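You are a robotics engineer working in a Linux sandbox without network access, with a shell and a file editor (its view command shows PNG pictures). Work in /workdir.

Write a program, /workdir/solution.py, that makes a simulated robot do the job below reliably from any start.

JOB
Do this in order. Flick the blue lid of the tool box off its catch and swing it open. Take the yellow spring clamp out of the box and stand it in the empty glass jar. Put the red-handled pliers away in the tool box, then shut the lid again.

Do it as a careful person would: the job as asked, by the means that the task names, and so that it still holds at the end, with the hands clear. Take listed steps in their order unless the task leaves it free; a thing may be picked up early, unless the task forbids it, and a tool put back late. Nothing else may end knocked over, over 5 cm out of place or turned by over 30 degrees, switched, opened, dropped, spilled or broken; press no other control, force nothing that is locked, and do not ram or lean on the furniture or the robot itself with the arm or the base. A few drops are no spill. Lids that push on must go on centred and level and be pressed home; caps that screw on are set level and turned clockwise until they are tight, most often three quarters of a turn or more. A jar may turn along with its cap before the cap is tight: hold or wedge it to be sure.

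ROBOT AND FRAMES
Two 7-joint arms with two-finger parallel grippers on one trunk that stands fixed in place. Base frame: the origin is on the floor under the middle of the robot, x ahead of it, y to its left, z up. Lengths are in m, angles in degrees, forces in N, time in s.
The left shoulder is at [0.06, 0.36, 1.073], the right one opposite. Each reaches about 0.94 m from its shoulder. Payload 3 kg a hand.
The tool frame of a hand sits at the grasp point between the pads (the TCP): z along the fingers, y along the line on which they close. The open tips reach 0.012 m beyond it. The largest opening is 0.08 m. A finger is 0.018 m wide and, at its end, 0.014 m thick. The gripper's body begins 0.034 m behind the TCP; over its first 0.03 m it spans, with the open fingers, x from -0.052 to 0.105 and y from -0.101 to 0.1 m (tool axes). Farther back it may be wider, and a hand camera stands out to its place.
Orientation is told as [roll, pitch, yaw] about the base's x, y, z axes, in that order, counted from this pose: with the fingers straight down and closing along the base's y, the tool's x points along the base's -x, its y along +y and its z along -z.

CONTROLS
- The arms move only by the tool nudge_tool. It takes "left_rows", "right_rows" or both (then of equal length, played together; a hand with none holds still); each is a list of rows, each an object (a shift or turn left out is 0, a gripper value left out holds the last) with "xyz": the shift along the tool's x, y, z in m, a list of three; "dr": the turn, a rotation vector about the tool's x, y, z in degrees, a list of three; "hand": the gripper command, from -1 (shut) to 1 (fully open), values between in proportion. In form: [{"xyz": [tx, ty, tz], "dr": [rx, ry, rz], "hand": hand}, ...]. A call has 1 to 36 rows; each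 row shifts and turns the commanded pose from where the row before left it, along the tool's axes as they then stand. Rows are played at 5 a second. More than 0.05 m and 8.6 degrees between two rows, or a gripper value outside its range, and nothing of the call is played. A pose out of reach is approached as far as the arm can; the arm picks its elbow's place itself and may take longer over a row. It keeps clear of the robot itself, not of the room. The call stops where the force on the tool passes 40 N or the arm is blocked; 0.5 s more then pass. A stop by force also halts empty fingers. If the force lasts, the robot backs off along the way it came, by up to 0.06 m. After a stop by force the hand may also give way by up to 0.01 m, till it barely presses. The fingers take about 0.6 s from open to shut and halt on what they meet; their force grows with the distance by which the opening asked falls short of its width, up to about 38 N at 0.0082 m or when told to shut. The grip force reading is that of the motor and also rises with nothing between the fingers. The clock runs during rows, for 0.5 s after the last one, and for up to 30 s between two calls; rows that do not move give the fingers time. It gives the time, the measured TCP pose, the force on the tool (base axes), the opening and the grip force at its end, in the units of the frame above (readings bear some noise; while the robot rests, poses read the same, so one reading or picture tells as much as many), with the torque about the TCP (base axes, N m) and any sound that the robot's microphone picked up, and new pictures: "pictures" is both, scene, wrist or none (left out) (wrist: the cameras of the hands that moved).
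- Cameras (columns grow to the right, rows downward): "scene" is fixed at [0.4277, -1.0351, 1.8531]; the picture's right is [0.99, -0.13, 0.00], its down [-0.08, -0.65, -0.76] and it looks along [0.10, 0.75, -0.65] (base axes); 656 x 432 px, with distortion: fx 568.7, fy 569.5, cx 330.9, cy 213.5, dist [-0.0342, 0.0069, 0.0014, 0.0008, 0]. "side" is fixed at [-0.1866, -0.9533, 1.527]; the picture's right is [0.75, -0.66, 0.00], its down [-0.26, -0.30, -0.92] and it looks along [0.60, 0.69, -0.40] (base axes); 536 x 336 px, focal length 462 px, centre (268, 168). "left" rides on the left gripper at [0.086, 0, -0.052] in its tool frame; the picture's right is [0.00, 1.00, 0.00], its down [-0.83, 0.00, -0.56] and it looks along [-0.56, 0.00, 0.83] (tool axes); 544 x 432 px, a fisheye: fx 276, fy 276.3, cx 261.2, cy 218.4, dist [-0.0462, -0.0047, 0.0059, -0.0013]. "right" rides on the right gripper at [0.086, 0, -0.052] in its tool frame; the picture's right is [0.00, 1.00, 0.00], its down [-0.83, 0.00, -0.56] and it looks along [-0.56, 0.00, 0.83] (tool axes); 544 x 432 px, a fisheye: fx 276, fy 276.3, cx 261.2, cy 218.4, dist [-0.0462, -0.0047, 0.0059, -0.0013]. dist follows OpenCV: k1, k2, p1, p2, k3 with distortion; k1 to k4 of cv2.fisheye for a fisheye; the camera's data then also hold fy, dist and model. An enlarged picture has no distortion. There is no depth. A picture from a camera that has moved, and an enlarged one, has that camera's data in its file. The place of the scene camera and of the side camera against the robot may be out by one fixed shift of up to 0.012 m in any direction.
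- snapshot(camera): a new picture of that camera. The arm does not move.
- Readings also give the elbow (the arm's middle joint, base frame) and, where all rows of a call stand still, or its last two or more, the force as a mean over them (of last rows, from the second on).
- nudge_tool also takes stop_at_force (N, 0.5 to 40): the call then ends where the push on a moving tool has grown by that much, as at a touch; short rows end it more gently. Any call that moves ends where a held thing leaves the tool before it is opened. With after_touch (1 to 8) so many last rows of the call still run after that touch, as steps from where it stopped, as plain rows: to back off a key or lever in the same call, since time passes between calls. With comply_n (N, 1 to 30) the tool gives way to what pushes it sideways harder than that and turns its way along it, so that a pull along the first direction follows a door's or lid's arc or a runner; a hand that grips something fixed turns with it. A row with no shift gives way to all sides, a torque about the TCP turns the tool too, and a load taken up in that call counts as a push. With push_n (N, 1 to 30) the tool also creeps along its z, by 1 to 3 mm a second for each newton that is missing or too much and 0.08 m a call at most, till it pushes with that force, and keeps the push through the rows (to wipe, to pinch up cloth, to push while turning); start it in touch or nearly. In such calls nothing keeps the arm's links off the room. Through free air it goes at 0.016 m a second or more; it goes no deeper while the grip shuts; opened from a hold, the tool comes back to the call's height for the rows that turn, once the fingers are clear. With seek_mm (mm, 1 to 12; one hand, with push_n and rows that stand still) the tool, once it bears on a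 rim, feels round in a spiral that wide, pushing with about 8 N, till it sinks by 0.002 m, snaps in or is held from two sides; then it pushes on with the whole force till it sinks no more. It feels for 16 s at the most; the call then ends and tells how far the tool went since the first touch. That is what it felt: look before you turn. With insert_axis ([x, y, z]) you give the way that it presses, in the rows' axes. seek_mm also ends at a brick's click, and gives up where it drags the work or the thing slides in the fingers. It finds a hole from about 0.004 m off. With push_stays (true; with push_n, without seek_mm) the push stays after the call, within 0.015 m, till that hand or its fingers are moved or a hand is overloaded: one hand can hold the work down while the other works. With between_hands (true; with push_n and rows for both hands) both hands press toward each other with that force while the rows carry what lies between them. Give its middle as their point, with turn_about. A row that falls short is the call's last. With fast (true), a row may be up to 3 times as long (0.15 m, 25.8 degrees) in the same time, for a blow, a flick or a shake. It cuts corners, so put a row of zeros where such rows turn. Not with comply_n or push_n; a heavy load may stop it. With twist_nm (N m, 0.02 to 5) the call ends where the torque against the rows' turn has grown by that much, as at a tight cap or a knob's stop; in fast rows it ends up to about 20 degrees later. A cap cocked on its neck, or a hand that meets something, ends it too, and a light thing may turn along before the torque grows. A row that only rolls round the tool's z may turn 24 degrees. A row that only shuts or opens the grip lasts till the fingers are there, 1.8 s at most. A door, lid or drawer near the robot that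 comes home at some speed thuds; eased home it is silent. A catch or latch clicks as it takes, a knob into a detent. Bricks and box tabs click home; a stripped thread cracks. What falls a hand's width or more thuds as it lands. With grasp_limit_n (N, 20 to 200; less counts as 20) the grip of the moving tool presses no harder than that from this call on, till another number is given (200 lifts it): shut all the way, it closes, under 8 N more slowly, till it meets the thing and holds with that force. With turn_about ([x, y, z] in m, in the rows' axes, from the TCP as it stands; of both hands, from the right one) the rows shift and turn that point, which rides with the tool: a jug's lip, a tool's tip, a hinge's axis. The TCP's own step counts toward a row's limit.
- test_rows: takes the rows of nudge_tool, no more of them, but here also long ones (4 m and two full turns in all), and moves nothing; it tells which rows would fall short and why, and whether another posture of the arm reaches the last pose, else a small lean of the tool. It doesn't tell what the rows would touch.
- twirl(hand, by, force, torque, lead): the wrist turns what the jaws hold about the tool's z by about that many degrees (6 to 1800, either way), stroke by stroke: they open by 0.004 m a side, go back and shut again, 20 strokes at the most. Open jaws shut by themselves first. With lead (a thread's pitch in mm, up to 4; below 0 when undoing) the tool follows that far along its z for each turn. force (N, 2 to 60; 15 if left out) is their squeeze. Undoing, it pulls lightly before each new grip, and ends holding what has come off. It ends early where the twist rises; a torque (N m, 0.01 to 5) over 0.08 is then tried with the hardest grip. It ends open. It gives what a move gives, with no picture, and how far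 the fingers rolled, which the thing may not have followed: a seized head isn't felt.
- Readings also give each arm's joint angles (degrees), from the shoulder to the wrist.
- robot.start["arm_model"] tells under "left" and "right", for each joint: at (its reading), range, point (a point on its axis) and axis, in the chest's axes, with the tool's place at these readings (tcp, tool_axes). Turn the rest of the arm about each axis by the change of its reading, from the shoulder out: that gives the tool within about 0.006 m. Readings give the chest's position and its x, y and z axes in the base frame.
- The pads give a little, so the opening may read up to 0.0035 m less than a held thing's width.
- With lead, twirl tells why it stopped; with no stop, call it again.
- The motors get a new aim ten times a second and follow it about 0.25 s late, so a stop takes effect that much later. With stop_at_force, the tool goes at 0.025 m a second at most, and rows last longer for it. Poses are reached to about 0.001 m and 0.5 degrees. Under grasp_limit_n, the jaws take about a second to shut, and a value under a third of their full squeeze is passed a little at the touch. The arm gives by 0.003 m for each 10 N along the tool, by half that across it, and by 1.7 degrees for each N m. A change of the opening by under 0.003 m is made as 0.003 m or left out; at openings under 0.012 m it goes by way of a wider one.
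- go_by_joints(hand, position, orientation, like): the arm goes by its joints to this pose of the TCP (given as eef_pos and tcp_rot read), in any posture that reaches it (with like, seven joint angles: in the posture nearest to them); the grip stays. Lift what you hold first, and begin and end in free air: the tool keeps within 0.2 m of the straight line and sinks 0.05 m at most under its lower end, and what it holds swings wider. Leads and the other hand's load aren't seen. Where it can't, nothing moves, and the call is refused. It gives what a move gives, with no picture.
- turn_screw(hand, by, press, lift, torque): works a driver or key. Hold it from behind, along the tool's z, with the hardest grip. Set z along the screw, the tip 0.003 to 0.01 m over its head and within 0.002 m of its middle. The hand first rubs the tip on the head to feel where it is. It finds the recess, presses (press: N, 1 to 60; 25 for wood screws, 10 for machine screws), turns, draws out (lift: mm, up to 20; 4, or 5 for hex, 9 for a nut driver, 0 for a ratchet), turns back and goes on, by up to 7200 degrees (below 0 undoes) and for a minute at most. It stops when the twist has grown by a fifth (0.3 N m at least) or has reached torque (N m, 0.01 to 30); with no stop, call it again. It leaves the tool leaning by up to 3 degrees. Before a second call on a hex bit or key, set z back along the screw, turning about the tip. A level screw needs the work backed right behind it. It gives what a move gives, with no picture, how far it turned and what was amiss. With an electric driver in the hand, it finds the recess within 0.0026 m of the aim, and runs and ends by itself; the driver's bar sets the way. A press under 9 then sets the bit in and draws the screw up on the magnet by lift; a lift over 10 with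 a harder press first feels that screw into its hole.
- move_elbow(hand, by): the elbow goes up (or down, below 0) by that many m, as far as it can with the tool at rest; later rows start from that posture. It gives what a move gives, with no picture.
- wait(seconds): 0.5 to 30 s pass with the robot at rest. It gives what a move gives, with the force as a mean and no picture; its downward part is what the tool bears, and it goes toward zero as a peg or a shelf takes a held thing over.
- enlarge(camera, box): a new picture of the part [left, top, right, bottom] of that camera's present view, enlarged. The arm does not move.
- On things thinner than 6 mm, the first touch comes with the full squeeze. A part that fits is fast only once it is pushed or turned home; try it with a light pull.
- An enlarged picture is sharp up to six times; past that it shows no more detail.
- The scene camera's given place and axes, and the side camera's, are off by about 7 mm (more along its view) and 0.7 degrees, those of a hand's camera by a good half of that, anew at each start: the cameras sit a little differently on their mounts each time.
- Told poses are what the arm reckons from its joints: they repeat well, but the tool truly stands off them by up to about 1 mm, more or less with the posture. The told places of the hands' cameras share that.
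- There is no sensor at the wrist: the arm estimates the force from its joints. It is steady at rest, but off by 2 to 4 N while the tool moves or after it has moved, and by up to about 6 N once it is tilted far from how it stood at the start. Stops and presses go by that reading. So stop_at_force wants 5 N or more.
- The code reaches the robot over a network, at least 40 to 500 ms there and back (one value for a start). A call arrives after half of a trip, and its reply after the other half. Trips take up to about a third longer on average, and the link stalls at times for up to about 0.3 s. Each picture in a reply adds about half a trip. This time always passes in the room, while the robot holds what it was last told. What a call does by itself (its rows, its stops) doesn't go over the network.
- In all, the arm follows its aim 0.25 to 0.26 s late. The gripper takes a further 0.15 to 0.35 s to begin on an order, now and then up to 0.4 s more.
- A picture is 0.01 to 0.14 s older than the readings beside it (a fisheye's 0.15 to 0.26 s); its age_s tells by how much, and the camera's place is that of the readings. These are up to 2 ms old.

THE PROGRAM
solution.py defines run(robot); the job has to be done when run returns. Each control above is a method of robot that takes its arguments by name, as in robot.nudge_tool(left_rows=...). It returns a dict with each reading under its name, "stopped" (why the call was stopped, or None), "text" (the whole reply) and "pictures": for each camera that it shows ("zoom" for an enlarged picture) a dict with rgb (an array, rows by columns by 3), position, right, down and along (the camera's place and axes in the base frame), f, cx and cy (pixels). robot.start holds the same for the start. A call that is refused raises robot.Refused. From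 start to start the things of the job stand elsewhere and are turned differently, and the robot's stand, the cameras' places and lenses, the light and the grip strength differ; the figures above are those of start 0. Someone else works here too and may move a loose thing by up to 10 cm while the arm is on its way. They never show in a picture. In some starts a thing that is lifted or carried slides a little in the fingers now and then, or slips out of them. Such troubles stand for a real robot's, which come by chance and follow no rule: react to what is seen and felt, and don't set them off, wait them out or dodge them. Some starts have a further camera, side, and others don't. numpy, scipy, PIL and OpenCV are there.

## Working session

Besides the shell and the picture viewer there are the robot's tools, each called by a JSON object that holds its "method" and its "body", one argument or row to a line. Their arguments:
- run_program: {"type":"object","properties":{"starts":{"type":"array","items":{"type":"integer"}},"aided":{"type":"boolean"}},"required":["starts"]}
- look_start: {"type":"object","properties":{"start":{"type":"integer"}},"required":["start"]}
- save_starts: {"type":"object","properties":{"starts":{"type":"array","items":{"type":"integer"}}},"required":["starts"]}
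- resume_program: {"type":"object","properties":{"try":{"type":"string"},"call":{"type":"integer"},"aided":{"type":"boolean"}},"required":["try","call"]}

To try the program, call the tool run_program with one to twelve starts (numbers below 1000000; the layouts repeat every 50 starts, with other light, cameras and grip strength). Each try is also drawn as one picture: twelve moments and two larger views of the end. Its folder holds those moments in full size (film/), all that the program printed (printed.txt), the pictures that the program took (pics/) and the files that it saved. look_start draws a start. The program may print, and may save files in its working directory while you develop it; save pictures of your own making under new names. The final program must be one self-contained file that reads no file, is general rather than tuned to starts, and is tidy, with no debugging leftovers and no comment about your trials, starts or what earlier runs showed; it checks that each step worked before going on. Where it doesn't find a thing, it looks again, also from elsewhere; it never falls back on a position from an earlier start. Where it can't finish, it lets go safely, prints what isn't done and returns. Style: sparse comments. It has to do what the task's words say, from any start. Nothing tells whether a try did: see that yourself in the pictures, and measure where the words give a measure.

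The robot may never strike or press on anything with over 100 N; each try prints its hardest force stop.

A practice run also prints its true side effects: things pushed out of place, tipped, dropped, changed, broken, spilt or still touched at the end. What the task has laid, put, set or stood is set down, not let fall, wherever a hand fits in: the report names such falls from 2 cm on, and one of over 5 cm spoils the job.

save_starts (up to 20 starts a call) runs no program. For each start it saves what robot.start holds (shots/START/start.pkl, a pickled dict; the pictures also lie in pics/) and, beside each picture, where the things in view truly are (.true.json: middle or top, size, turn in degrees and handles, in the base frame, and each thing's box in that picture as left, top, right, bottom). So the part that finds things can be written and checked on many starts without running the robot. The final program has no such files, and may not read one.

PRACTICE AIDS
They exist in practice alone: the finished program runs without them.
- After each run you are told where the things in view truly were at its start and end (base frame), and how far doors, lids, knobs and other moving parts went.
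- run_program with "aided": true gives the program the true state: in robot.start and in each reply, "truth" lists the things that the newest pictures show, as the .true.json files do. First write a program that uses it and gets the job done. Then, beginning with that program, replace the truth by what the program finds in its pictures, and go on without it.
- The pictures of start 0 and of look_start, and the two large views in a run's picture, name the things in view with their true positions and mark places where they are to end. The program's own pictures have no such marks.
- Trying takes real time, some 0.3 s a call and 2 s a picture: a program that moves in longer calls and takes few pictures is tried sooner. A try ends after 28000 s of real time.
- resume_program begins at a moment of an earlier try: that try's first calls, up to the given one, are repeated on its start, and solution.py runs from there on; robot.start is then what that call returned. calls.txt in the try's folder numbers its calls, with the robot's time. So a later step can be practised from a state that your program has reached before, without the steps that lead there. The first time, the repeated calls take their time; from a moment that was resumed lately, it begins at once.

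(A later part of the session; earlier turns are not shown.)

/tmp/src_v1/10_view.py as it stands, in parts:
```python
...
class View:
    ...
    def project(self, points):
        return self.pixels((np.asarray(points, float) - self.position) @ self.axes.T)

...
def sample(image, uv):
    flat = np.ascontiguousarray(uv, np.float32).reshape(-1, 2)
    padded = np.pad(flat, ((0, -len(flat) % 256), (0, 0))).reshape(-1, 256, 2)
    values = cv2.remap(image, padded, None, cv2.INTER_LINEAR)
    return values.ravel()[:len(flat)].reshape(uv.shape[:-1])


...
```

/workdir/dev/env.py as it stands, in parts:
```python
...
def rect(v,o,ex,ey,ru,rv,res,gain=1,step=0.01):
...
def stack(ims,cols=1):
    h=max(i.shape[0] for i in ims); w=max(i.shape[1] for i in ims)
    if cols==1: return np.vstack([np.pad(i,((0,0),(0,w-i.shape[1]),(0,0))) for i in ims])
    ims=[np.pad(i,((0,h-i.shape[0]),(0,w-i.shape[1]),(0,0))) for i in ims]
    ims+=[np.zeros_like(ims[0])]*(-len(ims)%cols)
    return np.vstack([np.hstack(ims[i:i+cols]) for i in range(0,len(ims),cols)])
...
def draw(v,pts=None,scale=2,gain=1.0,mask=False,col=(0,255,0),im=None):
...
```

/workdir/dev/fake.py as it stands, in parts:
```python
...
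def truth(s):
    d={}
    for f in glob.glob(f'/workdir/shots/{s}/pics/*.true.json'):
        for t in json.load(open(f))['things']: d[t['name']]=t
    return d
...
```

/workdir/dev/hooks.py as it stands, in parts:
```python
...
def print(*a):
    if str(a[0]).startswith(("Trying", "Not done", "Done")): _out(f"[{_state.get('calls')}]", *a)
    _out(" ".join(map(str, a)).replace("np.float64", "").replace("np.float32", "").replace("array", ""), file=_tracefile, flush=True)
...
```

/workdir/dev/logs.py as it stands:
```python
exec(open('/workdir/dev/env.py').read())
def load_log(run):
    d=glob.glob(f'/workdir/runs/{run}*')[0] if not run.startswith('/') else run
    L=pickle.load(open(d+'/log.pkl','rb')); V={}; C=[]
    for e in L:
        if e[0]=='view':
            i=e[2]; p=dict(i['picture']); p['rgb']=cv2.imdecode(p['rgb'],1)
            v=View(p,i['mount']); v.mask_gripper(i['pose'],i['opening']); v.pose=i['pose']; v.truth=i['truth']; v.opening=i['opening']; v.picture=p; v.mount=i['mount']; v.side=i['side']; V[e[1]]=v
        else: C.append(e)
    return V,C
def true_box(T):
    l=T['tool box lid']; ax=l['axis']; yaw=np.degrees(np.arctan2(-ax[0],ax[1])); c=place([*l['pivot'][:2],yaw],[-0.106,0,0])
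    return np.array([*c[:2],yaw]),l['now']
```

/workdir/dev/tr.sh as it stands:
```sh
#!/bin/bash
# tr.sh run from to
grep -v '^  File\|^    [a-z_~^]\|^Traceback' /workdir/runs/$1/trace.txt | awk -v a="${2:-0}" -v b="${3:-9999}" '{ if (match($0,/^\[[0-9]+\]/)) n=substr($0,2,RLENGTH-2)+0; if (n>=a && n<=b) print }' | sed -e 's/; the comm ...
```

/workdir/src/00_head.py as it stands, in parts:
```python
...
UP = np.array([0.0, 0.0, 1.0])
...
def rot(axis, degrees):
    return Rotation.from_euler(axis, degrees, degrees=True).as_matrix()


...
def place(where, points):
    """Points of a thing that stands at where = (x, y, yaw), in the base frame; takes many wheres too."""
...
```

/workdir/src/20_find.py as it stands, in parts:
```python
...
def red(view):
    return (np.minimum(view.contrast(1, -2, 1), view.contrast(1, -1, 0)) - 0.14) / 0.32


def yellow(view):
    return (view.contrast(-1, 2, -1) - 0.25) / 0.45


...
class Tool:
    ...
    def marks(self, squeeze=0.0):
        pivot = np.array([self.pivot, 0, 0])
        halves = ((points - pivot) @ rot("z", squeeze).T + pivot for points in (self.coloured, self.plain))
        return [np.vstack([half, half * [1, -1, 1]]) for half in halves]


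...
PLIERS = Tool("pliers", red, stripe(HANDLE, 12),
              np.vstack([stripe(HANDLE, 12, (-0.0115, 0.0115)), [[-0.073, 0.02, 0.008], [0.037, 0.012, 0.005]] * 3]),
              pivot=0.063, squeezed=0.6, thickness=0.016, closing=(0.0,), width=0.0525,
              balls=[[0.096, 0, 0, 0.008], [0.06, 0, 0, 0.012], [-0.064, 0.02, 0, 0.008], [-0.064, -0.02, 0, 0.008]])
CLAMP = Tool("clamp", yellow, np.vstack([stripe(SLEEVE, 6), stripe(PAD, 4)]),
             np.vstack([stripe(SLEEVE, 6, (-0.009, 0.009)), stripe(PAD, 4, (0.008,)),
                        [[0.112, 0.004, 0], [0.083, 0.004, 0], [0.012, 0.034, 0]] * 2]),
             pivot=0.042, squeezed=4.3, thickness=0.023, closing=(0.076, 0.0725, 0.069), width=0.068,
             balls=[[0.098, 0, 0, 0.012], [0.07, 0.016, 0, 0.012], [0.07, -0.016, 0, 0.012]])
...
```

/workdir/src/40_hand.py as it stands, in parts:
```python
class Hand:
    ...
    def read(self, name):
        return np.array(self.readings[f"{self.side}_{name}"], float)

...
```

View /tmp/a.png

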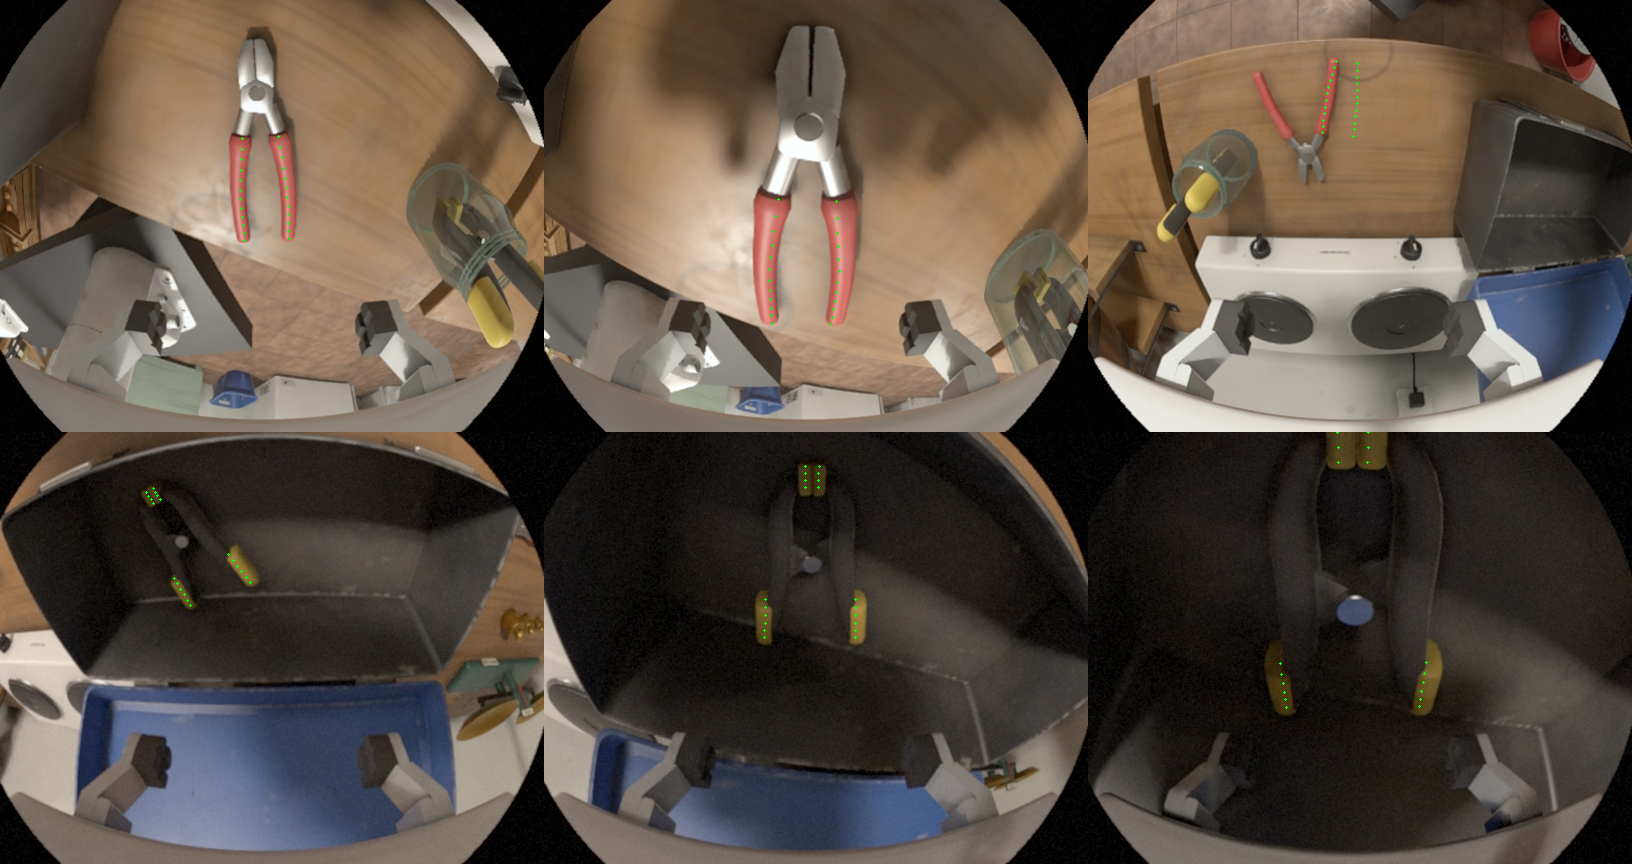

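```bash
cd /workdir && python - <<'E'
exec(open('dev/logs.py').read())
V,C=load_log('028_start22')
ims=[]
for t in (7,8,9):
    v=V[t]; c=[e for e in C if e[1]==t and e[0]=='find_lying'][-1]
    w=c[3][0]; col,pl=CLAMP.marks()
    uv=v.project(place(w,col+0.838*UP)).round().astype(int)
    print([tuple(cv2.GaussianBlur(v.rgb,(0,0),1)[min(max(b,0),431),a].tolist()) for a,b in uv])
    print(sample(yellow(v),v.project(place(w,col+0.838*UP))).round(2))
    m=np.clip(yellow(v),0,1); im=cv2.cvtColor((m*255).astype(np.uint8),cv2.COLOR_GRAY2BGR)
    im=draw(v,place(w,col+0.838*UP),scale=1,im=im); im=draw(v,place(w,pl+0.838*UP),scale=1,im=im,col=(0,0,255)); ims.append(im)
cv2.imwrite('/tmp/a.png',stack(ims,3))
E
W=250 dev/tr.sh 028_start3 58 90 | grep -v "^ travel"; grep -n -i "clamp" runs/028_start22/trace.txt | head -5 | cut -c1-300
```

```text
[(55, 41, 11), (69, 52, 15), (78, 57, 17), (83, 62, 19), (87, 66, 26), (48, 37, 12), (40, 30, 11), (34, 23, 4), (38, 28, 7), (34, 24, 6), (92, 70, 23), (109, 84, 29), (112, 86, 30), (114, 88, 31), (123, 93, 32), (48, 36, 13), (30, 22, 7), (41, 31, 11), (40, 30, 10), (33, 22, 5)]
[0.97 0.99 1.05 1.   0.64 0.69 0.46 0.83 0.81 0.68 0.92 0.94 0.98 0.91 0.92 0.7  0.41 0.54 0.52 0.6 ]
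[(57, 43, 11), (64, 48, 11), (71, 53, 15), (79, 59, 16), (75, 59, 20), (44, 33, 11), (46, 34, 11), (41, 30, 9), (42, 31, 9), (33, 24, 6), (103, 80, 27), (111, 84, 28), (116, 89, 30), (128, 98, 35), (130, 102, 42), (72, 56, 24), (39, 29, 8), (41, 29, 9), (37, 28, 7), (30, 22, 6)]
[1.14 1.26 1.11 1.14 0.88 0.66 0.76 0.72 0.64 0.66 0.97 0.96 0.94 0.93 0.71 0.58 0.84 0.57 0.83 0.56]
[(43, 31, 6), (44, 30, 6), (46, 32, 5), (44, 32, 8), (26, 17, 4), (24, 16, 5), (53, 39, 11), (50, 37, 12), (48, 37, 12), (48, 37, 12), (49, 34, 6), (52, 37, 8), (69, 51, 14), (67, 50, 14), (88, 70, 29), (59, 46, 22), (54, 40, 12), (52, 38, 13), (49, 37, 11), (49, 37, 11)]
[1.15 1.05 1.22 0.86 0.46 0.17 0.89 0.69 0.76 0.   1.28 1.05 0.98 1.03 0.63 0.25 0.8  0.55 0.89 0.  ]
[58] go_by left t=121.9 [0.6605, 0.3537, 1.08] [-11.3, 7.0, 5.5] F [-1.4, 0.6, 0.9] op 0.0799 0.1 q [17, 13, -22, 100, 17, 75, -4]
[59] go_by left t=123.6 [0.6615, 0.3389, 1.0776] [-20.5, 9.4, 10.0] F [-1.1, 2.1, 1.2] op 0.0799 0.0 q [35, 18, -45, 100, 34, 79, -7]
[60] go_by left t=125.6 [0.6658, 0.4637, 0.9715] [-0.1, -15.0, 39.5] F [-3.3, 0.5, 0.3] op 0.0799 0.0 q [62, 46, -77, 118, 52, 47, -1]
[61] look left 
 > find_lying 16 ['pliers'] (([ 0.6948, 0.4859, 219. ]), (0.9559724))
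[62] nudge left t=128.0 [0.6946, 0.4862, 0.8861] [0.1, -14.9, 38.9] F [-1.3, 1.0, -0.1] op 0.0799 0.1 q [49, 53, -64, 111, 60, 42, -6]
[63] look left 
 > find_lying 17 ['pliers'] (([ 0.696 , 0.4861, 219. ]), (0.91376394))
[64] nudge left t=129.9 [0.696, 0.4865, 0.8642] [0.1, -14.9, 38.9] F [-1.3, 0.4, -0.7] op 0.0799 0.1 q [47, 54, -61, 110, 62, 40, -7]
[65] nudge left t=132.0 [0.6961, 0.4867, 0.8359] [0.1, -14.9, 38.9] F [-2.4, 0.1, 1.5] op 0.0799 0.0 q [45, 56, -58, 110, 64, 38, -8]
[66] nudge left t=134.2 [0.6962, 0.4865, 0.8361] [0.1, -14.9, 38.9] F [-2.4, 0.1, 1.7] op 0.0526 37.8 q [45, 56, -58, 110, 64, 38, -8]
[67] nudge left t=137.2 [0.6682, 0.4635, 0.9713] [0.1, -15.0, 38.9] F [-2.0, 0.2, -3.1] op 0.0526 37.6 q [62, 45, -77, 118, 51, 47, -1]
[68] look left pliers: [0.65, 0.46, 0.962] yaw=-141.0 tilt=1 foot=[0.953, 0.971]
 > find_held 18 ['pliers'] (([0.0177, 0.0004, 0.0017]), ([38.25 , 1.3125, 0. ]), (0.6760886959923638))
== aim_at_box
[69] nudge left t=142.7 [0.714, -0.0015, 1.0591] [0.0, 0.2, 0.6] F [-1.2, 1.9, -1.8] op 0.0526 38.3 q [60, 54, -60, 59, 44, 88, 13]
[70] look left pliers: [0.696, 0.007, 1.055] yaw=-179.0 tilt=15 foot=[1.025, 1.085]
 > fit_box 19 [] (([0.7201, 0.0007, 0.5637]), (104.99477663114094), (0.5797101449275363))
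== lay_on_counter
Trying to put the pliers in the box: no arm can get there without touching something.
== stow_pliers
== aim_at_box
[71] nudge left t=144.6 [0.7151, 0.0009, 1.0601] [-0.1, 0.1, 0.6] F [-1.6, 0.8, -1.8] op 0.0526 38.2 q [60, 54, -60, 59, 44, 87, 12]
[72] look left pliers: [0.697, 0.009, 1.055] yaw=-179.0 tilt=15 foot=[1.026, 1.085]
 > fit_box 20 [] (([0.7199, 0.0004, 0.5643]), (105.00632258382032), (0.6142857142857143))
== lay_on_counter
Trying to put the pliers in the box: no arm can get there without touching something.
== stow_pliers
== aim_at_box
[73] nudge left t=146.5 [0.715, 0.0007, 1.06] [0.0, 0.1, 0.6] F [-1.6, 0.7, -1.8] op 0.0526 38.1 q [60, 54, -60, 59, 44, 87, 12]
[74] look left 
 > fit_box 21 [] (([0.7199, 0.0004, 0.5976]), (104.99419437759556), (0.5571428571428572))
== lay_on_counter
Trying to put the pliers in the box: no arm can get there without touching something.
== stow_pliers
== aim_at_box
[75] nudge left t=148.4 [0.715, 0.0007, 1.06] [0.0, 0.1, 0.6] F [-1.5, 0.8, -1.9] op 0.0526 38.3 q [60, 54, -60, 59, 44, 87, 12]
[76] look left pliers: [0.697, 0.009, 1.055] yaw=-179.0 tilt=14 foot=[1.026, 1.084]
 > fit_box 22 [] (([0.7199, 0.0005, 0.5743]), (105.0084135189531), (0.5571428571428572))
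== lay_on_counter
Trying to put the pliers in the box: no arm can get there without touching something.
== stow_pliers
== aim_at_box
[77] nudge left t=150.3 [0.715, 0.0007, 1.06] [0.0, 0.1, 0.6] F [-1.6, 0.9, -1.9] op 0.0526 37.5 q [60, 54, -60, 59, 44, 87, 12]
[78] look left 
 > fit_box 23 [] (([0.7199, 0.0004, 0.582 ]), (104.98449700756494), (0.5571428571428572))
== lay_on_counter
Trying to put the pliers in the box: no arm can get there without touching something.
== stow_pliers
== aim_at_box
[79] nudge left t=152.2 [0.715, 0.0007, 1.06] [0.0, 0.1, 0.6] F [-1.6, 0.8, -1.9] op 0.0526 38.3 q [60, 54, -60, 59, 44, 87, 12]
[80] look left pliers: [0.697, 0.009, 1.055] yaw=-179.0 tilt=14 foot=[1.026, 1.083]
 > fit_box 24 [] (([0.7199, 0.0006, 0.5843]), (105.00405673857425), (0.5428571428571428))
== lay_on_counter
Trying to put the pliers in the box: no arm can get there without touching something.
== let_go
== lay_on_counter
[81] nudge left t=161.1 [0.7155, 0.001, 0.8882] [0.0, 0.2, 0.7] F [0.5, -0.7, -2.4] op 0.0526 37.8 q [62, 63, -55, 71, 50, 71, 8] stopped in row 36 (left hand): the force on the tool changed by as much as was asked; the commanded pose now lies on the
[82] nudge left t=163.5 [0.7146, 0.001, 0.8895] [0.3, 0.2, 0.6] F [-0.1, 1.3, -0.7] op 0.0799 0.1 q [62, 63, -55, 71, 50, 71, 8]
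[83] nudge left t=169.2 [0.715, 0.0007, 1.0094] [0.4, 0.1, 0.6] F [-2.5, 0.4, -0.7] op 0.0799 0.0 q [61, 55, -57, 65, 44, 81, 12]
[84] nudge left t=173.3 [0.419, 0.3996, 1.2698] [-0.1, -0.3, 44.6] F [-1.7, 0.8, -1.1] op 0.0799 0.1 q [118, 46, -146, 121, 24, 99, 12]
Not done: put the pliers in the box, shut the lid.
20:[12] look left lid: [0.734, 0.049, 0.991] now=2.1; clamp: [0.752, -0.044, 0.835] yaw=-158.0 tilt=0 foot=[0.823, 0.848]; box: [0.734, 0.049, 0.881] yaw=-90.0 tilt=0 foot=[0.82, 0.943]
35:[23] look left lid: [0.892, 0.052, 1.039] now=103.5; clamp: [0.739, -0.043, 0.835] yaw=-157.0 tilt=0 foot=[0.823, 0.848]; box: [0.72, 0.05, 0.881] yaw=-89.0 tilt=0 foot=[0.82, 0.943]
37:== move_clamp
38:== take_clamp
46:   > find_lying 7 ['clamp'] (([  0.7647,  -0.0113, 202.25  ]), (0.5686091))
```

View /tmp/a.png

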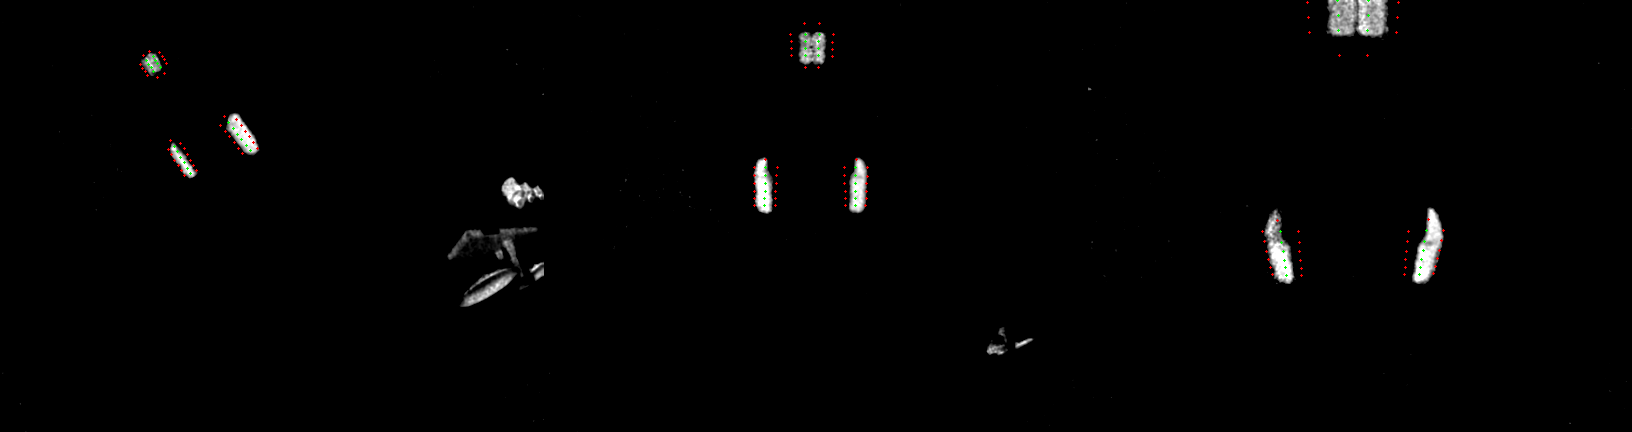

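```bash
cd /workdir && python - <<'E'
exec(open('dev/logs.py').read())
ims=[]
for run,t in (('028_start3',18),('028_start43',20)):
    V,C=load_log(run)
    v=V[t]; c=[e for e in C if e[1]==t and e[0]=='find_held'][-1]
    pose,guess=c[2][1],c[2][2]; seat=c[3][0]
    col,pl=PLIERS.marks(PLIERS.squeezed)
    def W(seat,p): return pose[0]+(seat[0]+p@seat[1].T)@pose[1].T
    im=draw(v,W(seat,col),scale=1); im=draw(v,W(guess,col),scale=1,im=im,col=(255,255,0)); ims.append(im)
    m=np.clip(red(v),0,1); im=cv2.cvtColor((m*255).astype(np.uint8),cv2.COLOR_GRAY2BGR)
    im=draw(v,W(guess,col),scale=1,im=im); im=draw(v,W(guess,pl),scale=1,im=im,col=(0,0,255)); ims.append(im)
    print(guess[0],seat[0])
V,C=load_log('028_start3')
for t in (17,19): ims.append(draw(V[t],scale=1))
cv2.imwrite('/tmp/a.png',stack(ims,2))
E
```

```text
[ 0.002  -0.      0.0077] [0.0177 0.0004 0.0017]
[-0.0053  0.      0.0073] [-0.0055  0.      0.0059]
```

View /tmp/a.png

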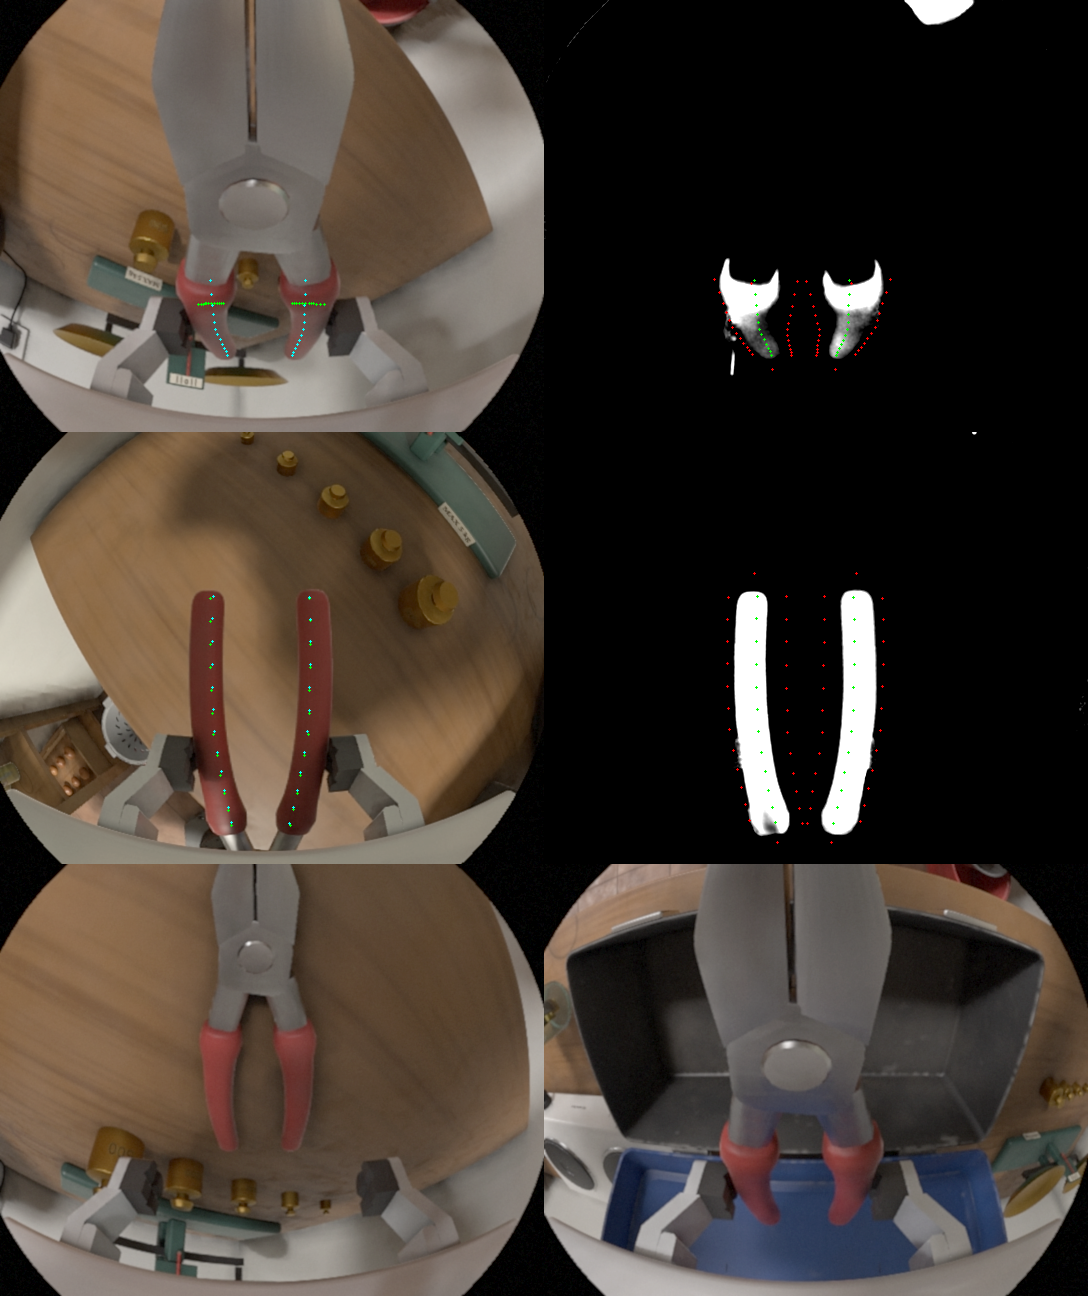

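```bash
cd /workdir && for d in runs/02[38]_start* runs/022_start0 runs/025_start27; do echo $d; cat $d/trace.txt $d/printed.txt 2>/dev/null | grep -o "clamp: \[[^;]*" | head -1; cat $d/trace.txt $d/printed.txt 2>/dev/null | grep -o "box: \[[^;]*" | head -1; done 2>/dev/null
python - <<'E'
exec(open('dev/logs.py').read())
ims=[]
for run in ('028_start22','028_start3','028_start45','028_start43'):
    V,C=load_log(run)
    cs=[e for e in C if e[0]=='find_lying' and e[2][0]=='clamp']
    e=cs[1]; v=V[e[1]]; w=e[3][0]; print(run,[round(float(c[3][1]),2) for c in cs[:4]],w,v.truth.get('spring clamp'))
    R=rot('z',w[2])
    for z in (0.8378,):
        im=rect(v,place(w,[0,0,z]),R@[1,0,0],R@[0,1,0],(-0.06,0.13),(0.06,-0.06),0.00027,gain=2.5)
        col,pl=CLAMP.marks()
        for P,c in ((col,(0,255,0)),(pl,(0,0,255))):
            for p in P: cv2.circle(im,(int((p[0]+0.06)/0.00027),int((0.06-p[1])/0.00027)),2,c,-1)
        ims.append(im)
cv2.imwrite('/tmp/a.png',stack(ims,2))
E
```

```text
runs/023_start2
clamp: [0.679, -0.022, 0.835] yaw=-180.0 tilt=0 foot=[0.823, 0.848]
box: [0.68, 0.0, 0.881] yaw=-90.0 tilt=0 foot=[0.82, 0.943]
runs/023_start22
clamp: [0.729, 0.028, 0.835] yaw=180.0 tilt=0 foot=[0.823, 0.848]
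box: [0.73, 0.05, 0.881] yaw=-90.0 tilt=0 foot=[0.82, 0.943]
runs/023_start27
clamp: [0.682, -0.023, 0.835] yaw=-180.0 tilt=0 foot=[0.823, 0.848]
box: [0.68, 0.0, 0.881] yaw=-90.0 tilt=0 foot=[0.82, 0.943]
runs/023_start3
clamp: [0.732, -0.022, 0.835] yaw=-180.0 tilt=0 foot=[0.823, 0.848]
box: [0.73, 0.0, 0.881] yaw=-90.0 tilt=0 foot=[0.82, 0.943]
runs/023_start43
clamp: [0.502, -0.463, 0.835] yaw=135.0 tilt=0 foot=[0.823, 0.848]
box: [0.516, -0.445, 0.881] yaw=-135.0 tilt=0 foot=[0.82, 0.943]
runs/023_start45
clamp: [0.68, -0.022, 0.835] yaw=-180.0 tilt=0 foot=[0.823, 0.848]
box: [0.68, 0.0, 0.881] yaw=-90.0 tilt=0 foot=[0.82, 0.943]
runs/028_start22
clamp: [0.752, -0.044, 0.835] yaw=-158.0 tilt=0 foot=[0.823, 0.848]
box: [0.73, 0.05, 0.881] yaw=-90.0 tilt=0 foot=[0.82, 0.943]
runs/028_start3
clamp: [0.731, -0.022, 0.835] yaw=-180.0 tilt=0 foot=[0.823, 0.848]
box: [0.73, 0.0, 0.881] yaw=-90.0 tilt=0 foot=[0.82, 0.943]
runs/028_start43
clamp: [0.501, -0.461, 0.835] yaw=135.0 tilt=0 foot=[0.823, 0.848]
box: [0.516, -0.445, 0.881] yaw=-135.0 tilt=0 foot=[0.82, 0.943]
runs/028_start45
clamp: [0.681, -0.022, 0.835] yaw=180.0 tilt=0 foot=[0.823, 0.848]
box: [0.68, 0.0, 0.881] yaw=-90.0 tilt=0 foot=[0.82, 0.943]
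runs/022_start0
clamp: [0.681, -0.022, 0.835] yaw=180.0 tilt=0 foot_top_z=[0.823, 0.848]
box: [0.68, 0.0, 0.881] yaw=-90.0 tilt=0 foot_top_z=[0.82, 0.943]
runs/025_start27
028_start22 [0.57, 0.66, 0.49, 0.59] [  0.7612  -0.0104 202.625 ] {'name': 'spring clamp', 'centre': [0.739, -0.043, 0.835], 'size': [0.152, 0.043, 0.023], 'yaw': -157.0, 'tilt': 0, 'foot_top_z': [0.823, 0.848], 'handles': [[0.765, -0.008, 0.835]]}
028_start3 [0.67, 0.69, 0.71] [  0.7486  -0.001  180.25  ] {'name': 'spring clamp', 'centre': [0.718, -0.023, 0.835], 'size': [0.152, 0.043, 0.023], 'yaw': -180.0, 'tilt': 0, 'foot_top_z': [0.823, 0.848], 'handles': [[0.755, -0.001, 0.835]]}
028_start45 [0.67, 0.76, 0.73] [  0.6999  -0.0016 179.875 ] {'name': 'spring clamp', 'centre': [0.667, -0.022, 0.835], 'size': [0.152, 0.043, 0.023], 'yaw': -180.0, 'tilt': 0, 'foot_top_z': [0.823, 0.848], 'handles': [[0.704, 0.001, 0.835]]}
028_start43 [0.75, 0.79, 0.81] [  0.5298  -0.4573 135.25  ] {'name': 'spring clamp', 'centre': [0.491, -0.451, 0.835], 'size': [0.152, 0.043, 0.023], 'yaw': 135.0, 'tilt': 0, 'foot_top_z': [0.823, 0.848], 'handles': [[0.533, -0.461, 0.835]]}
```

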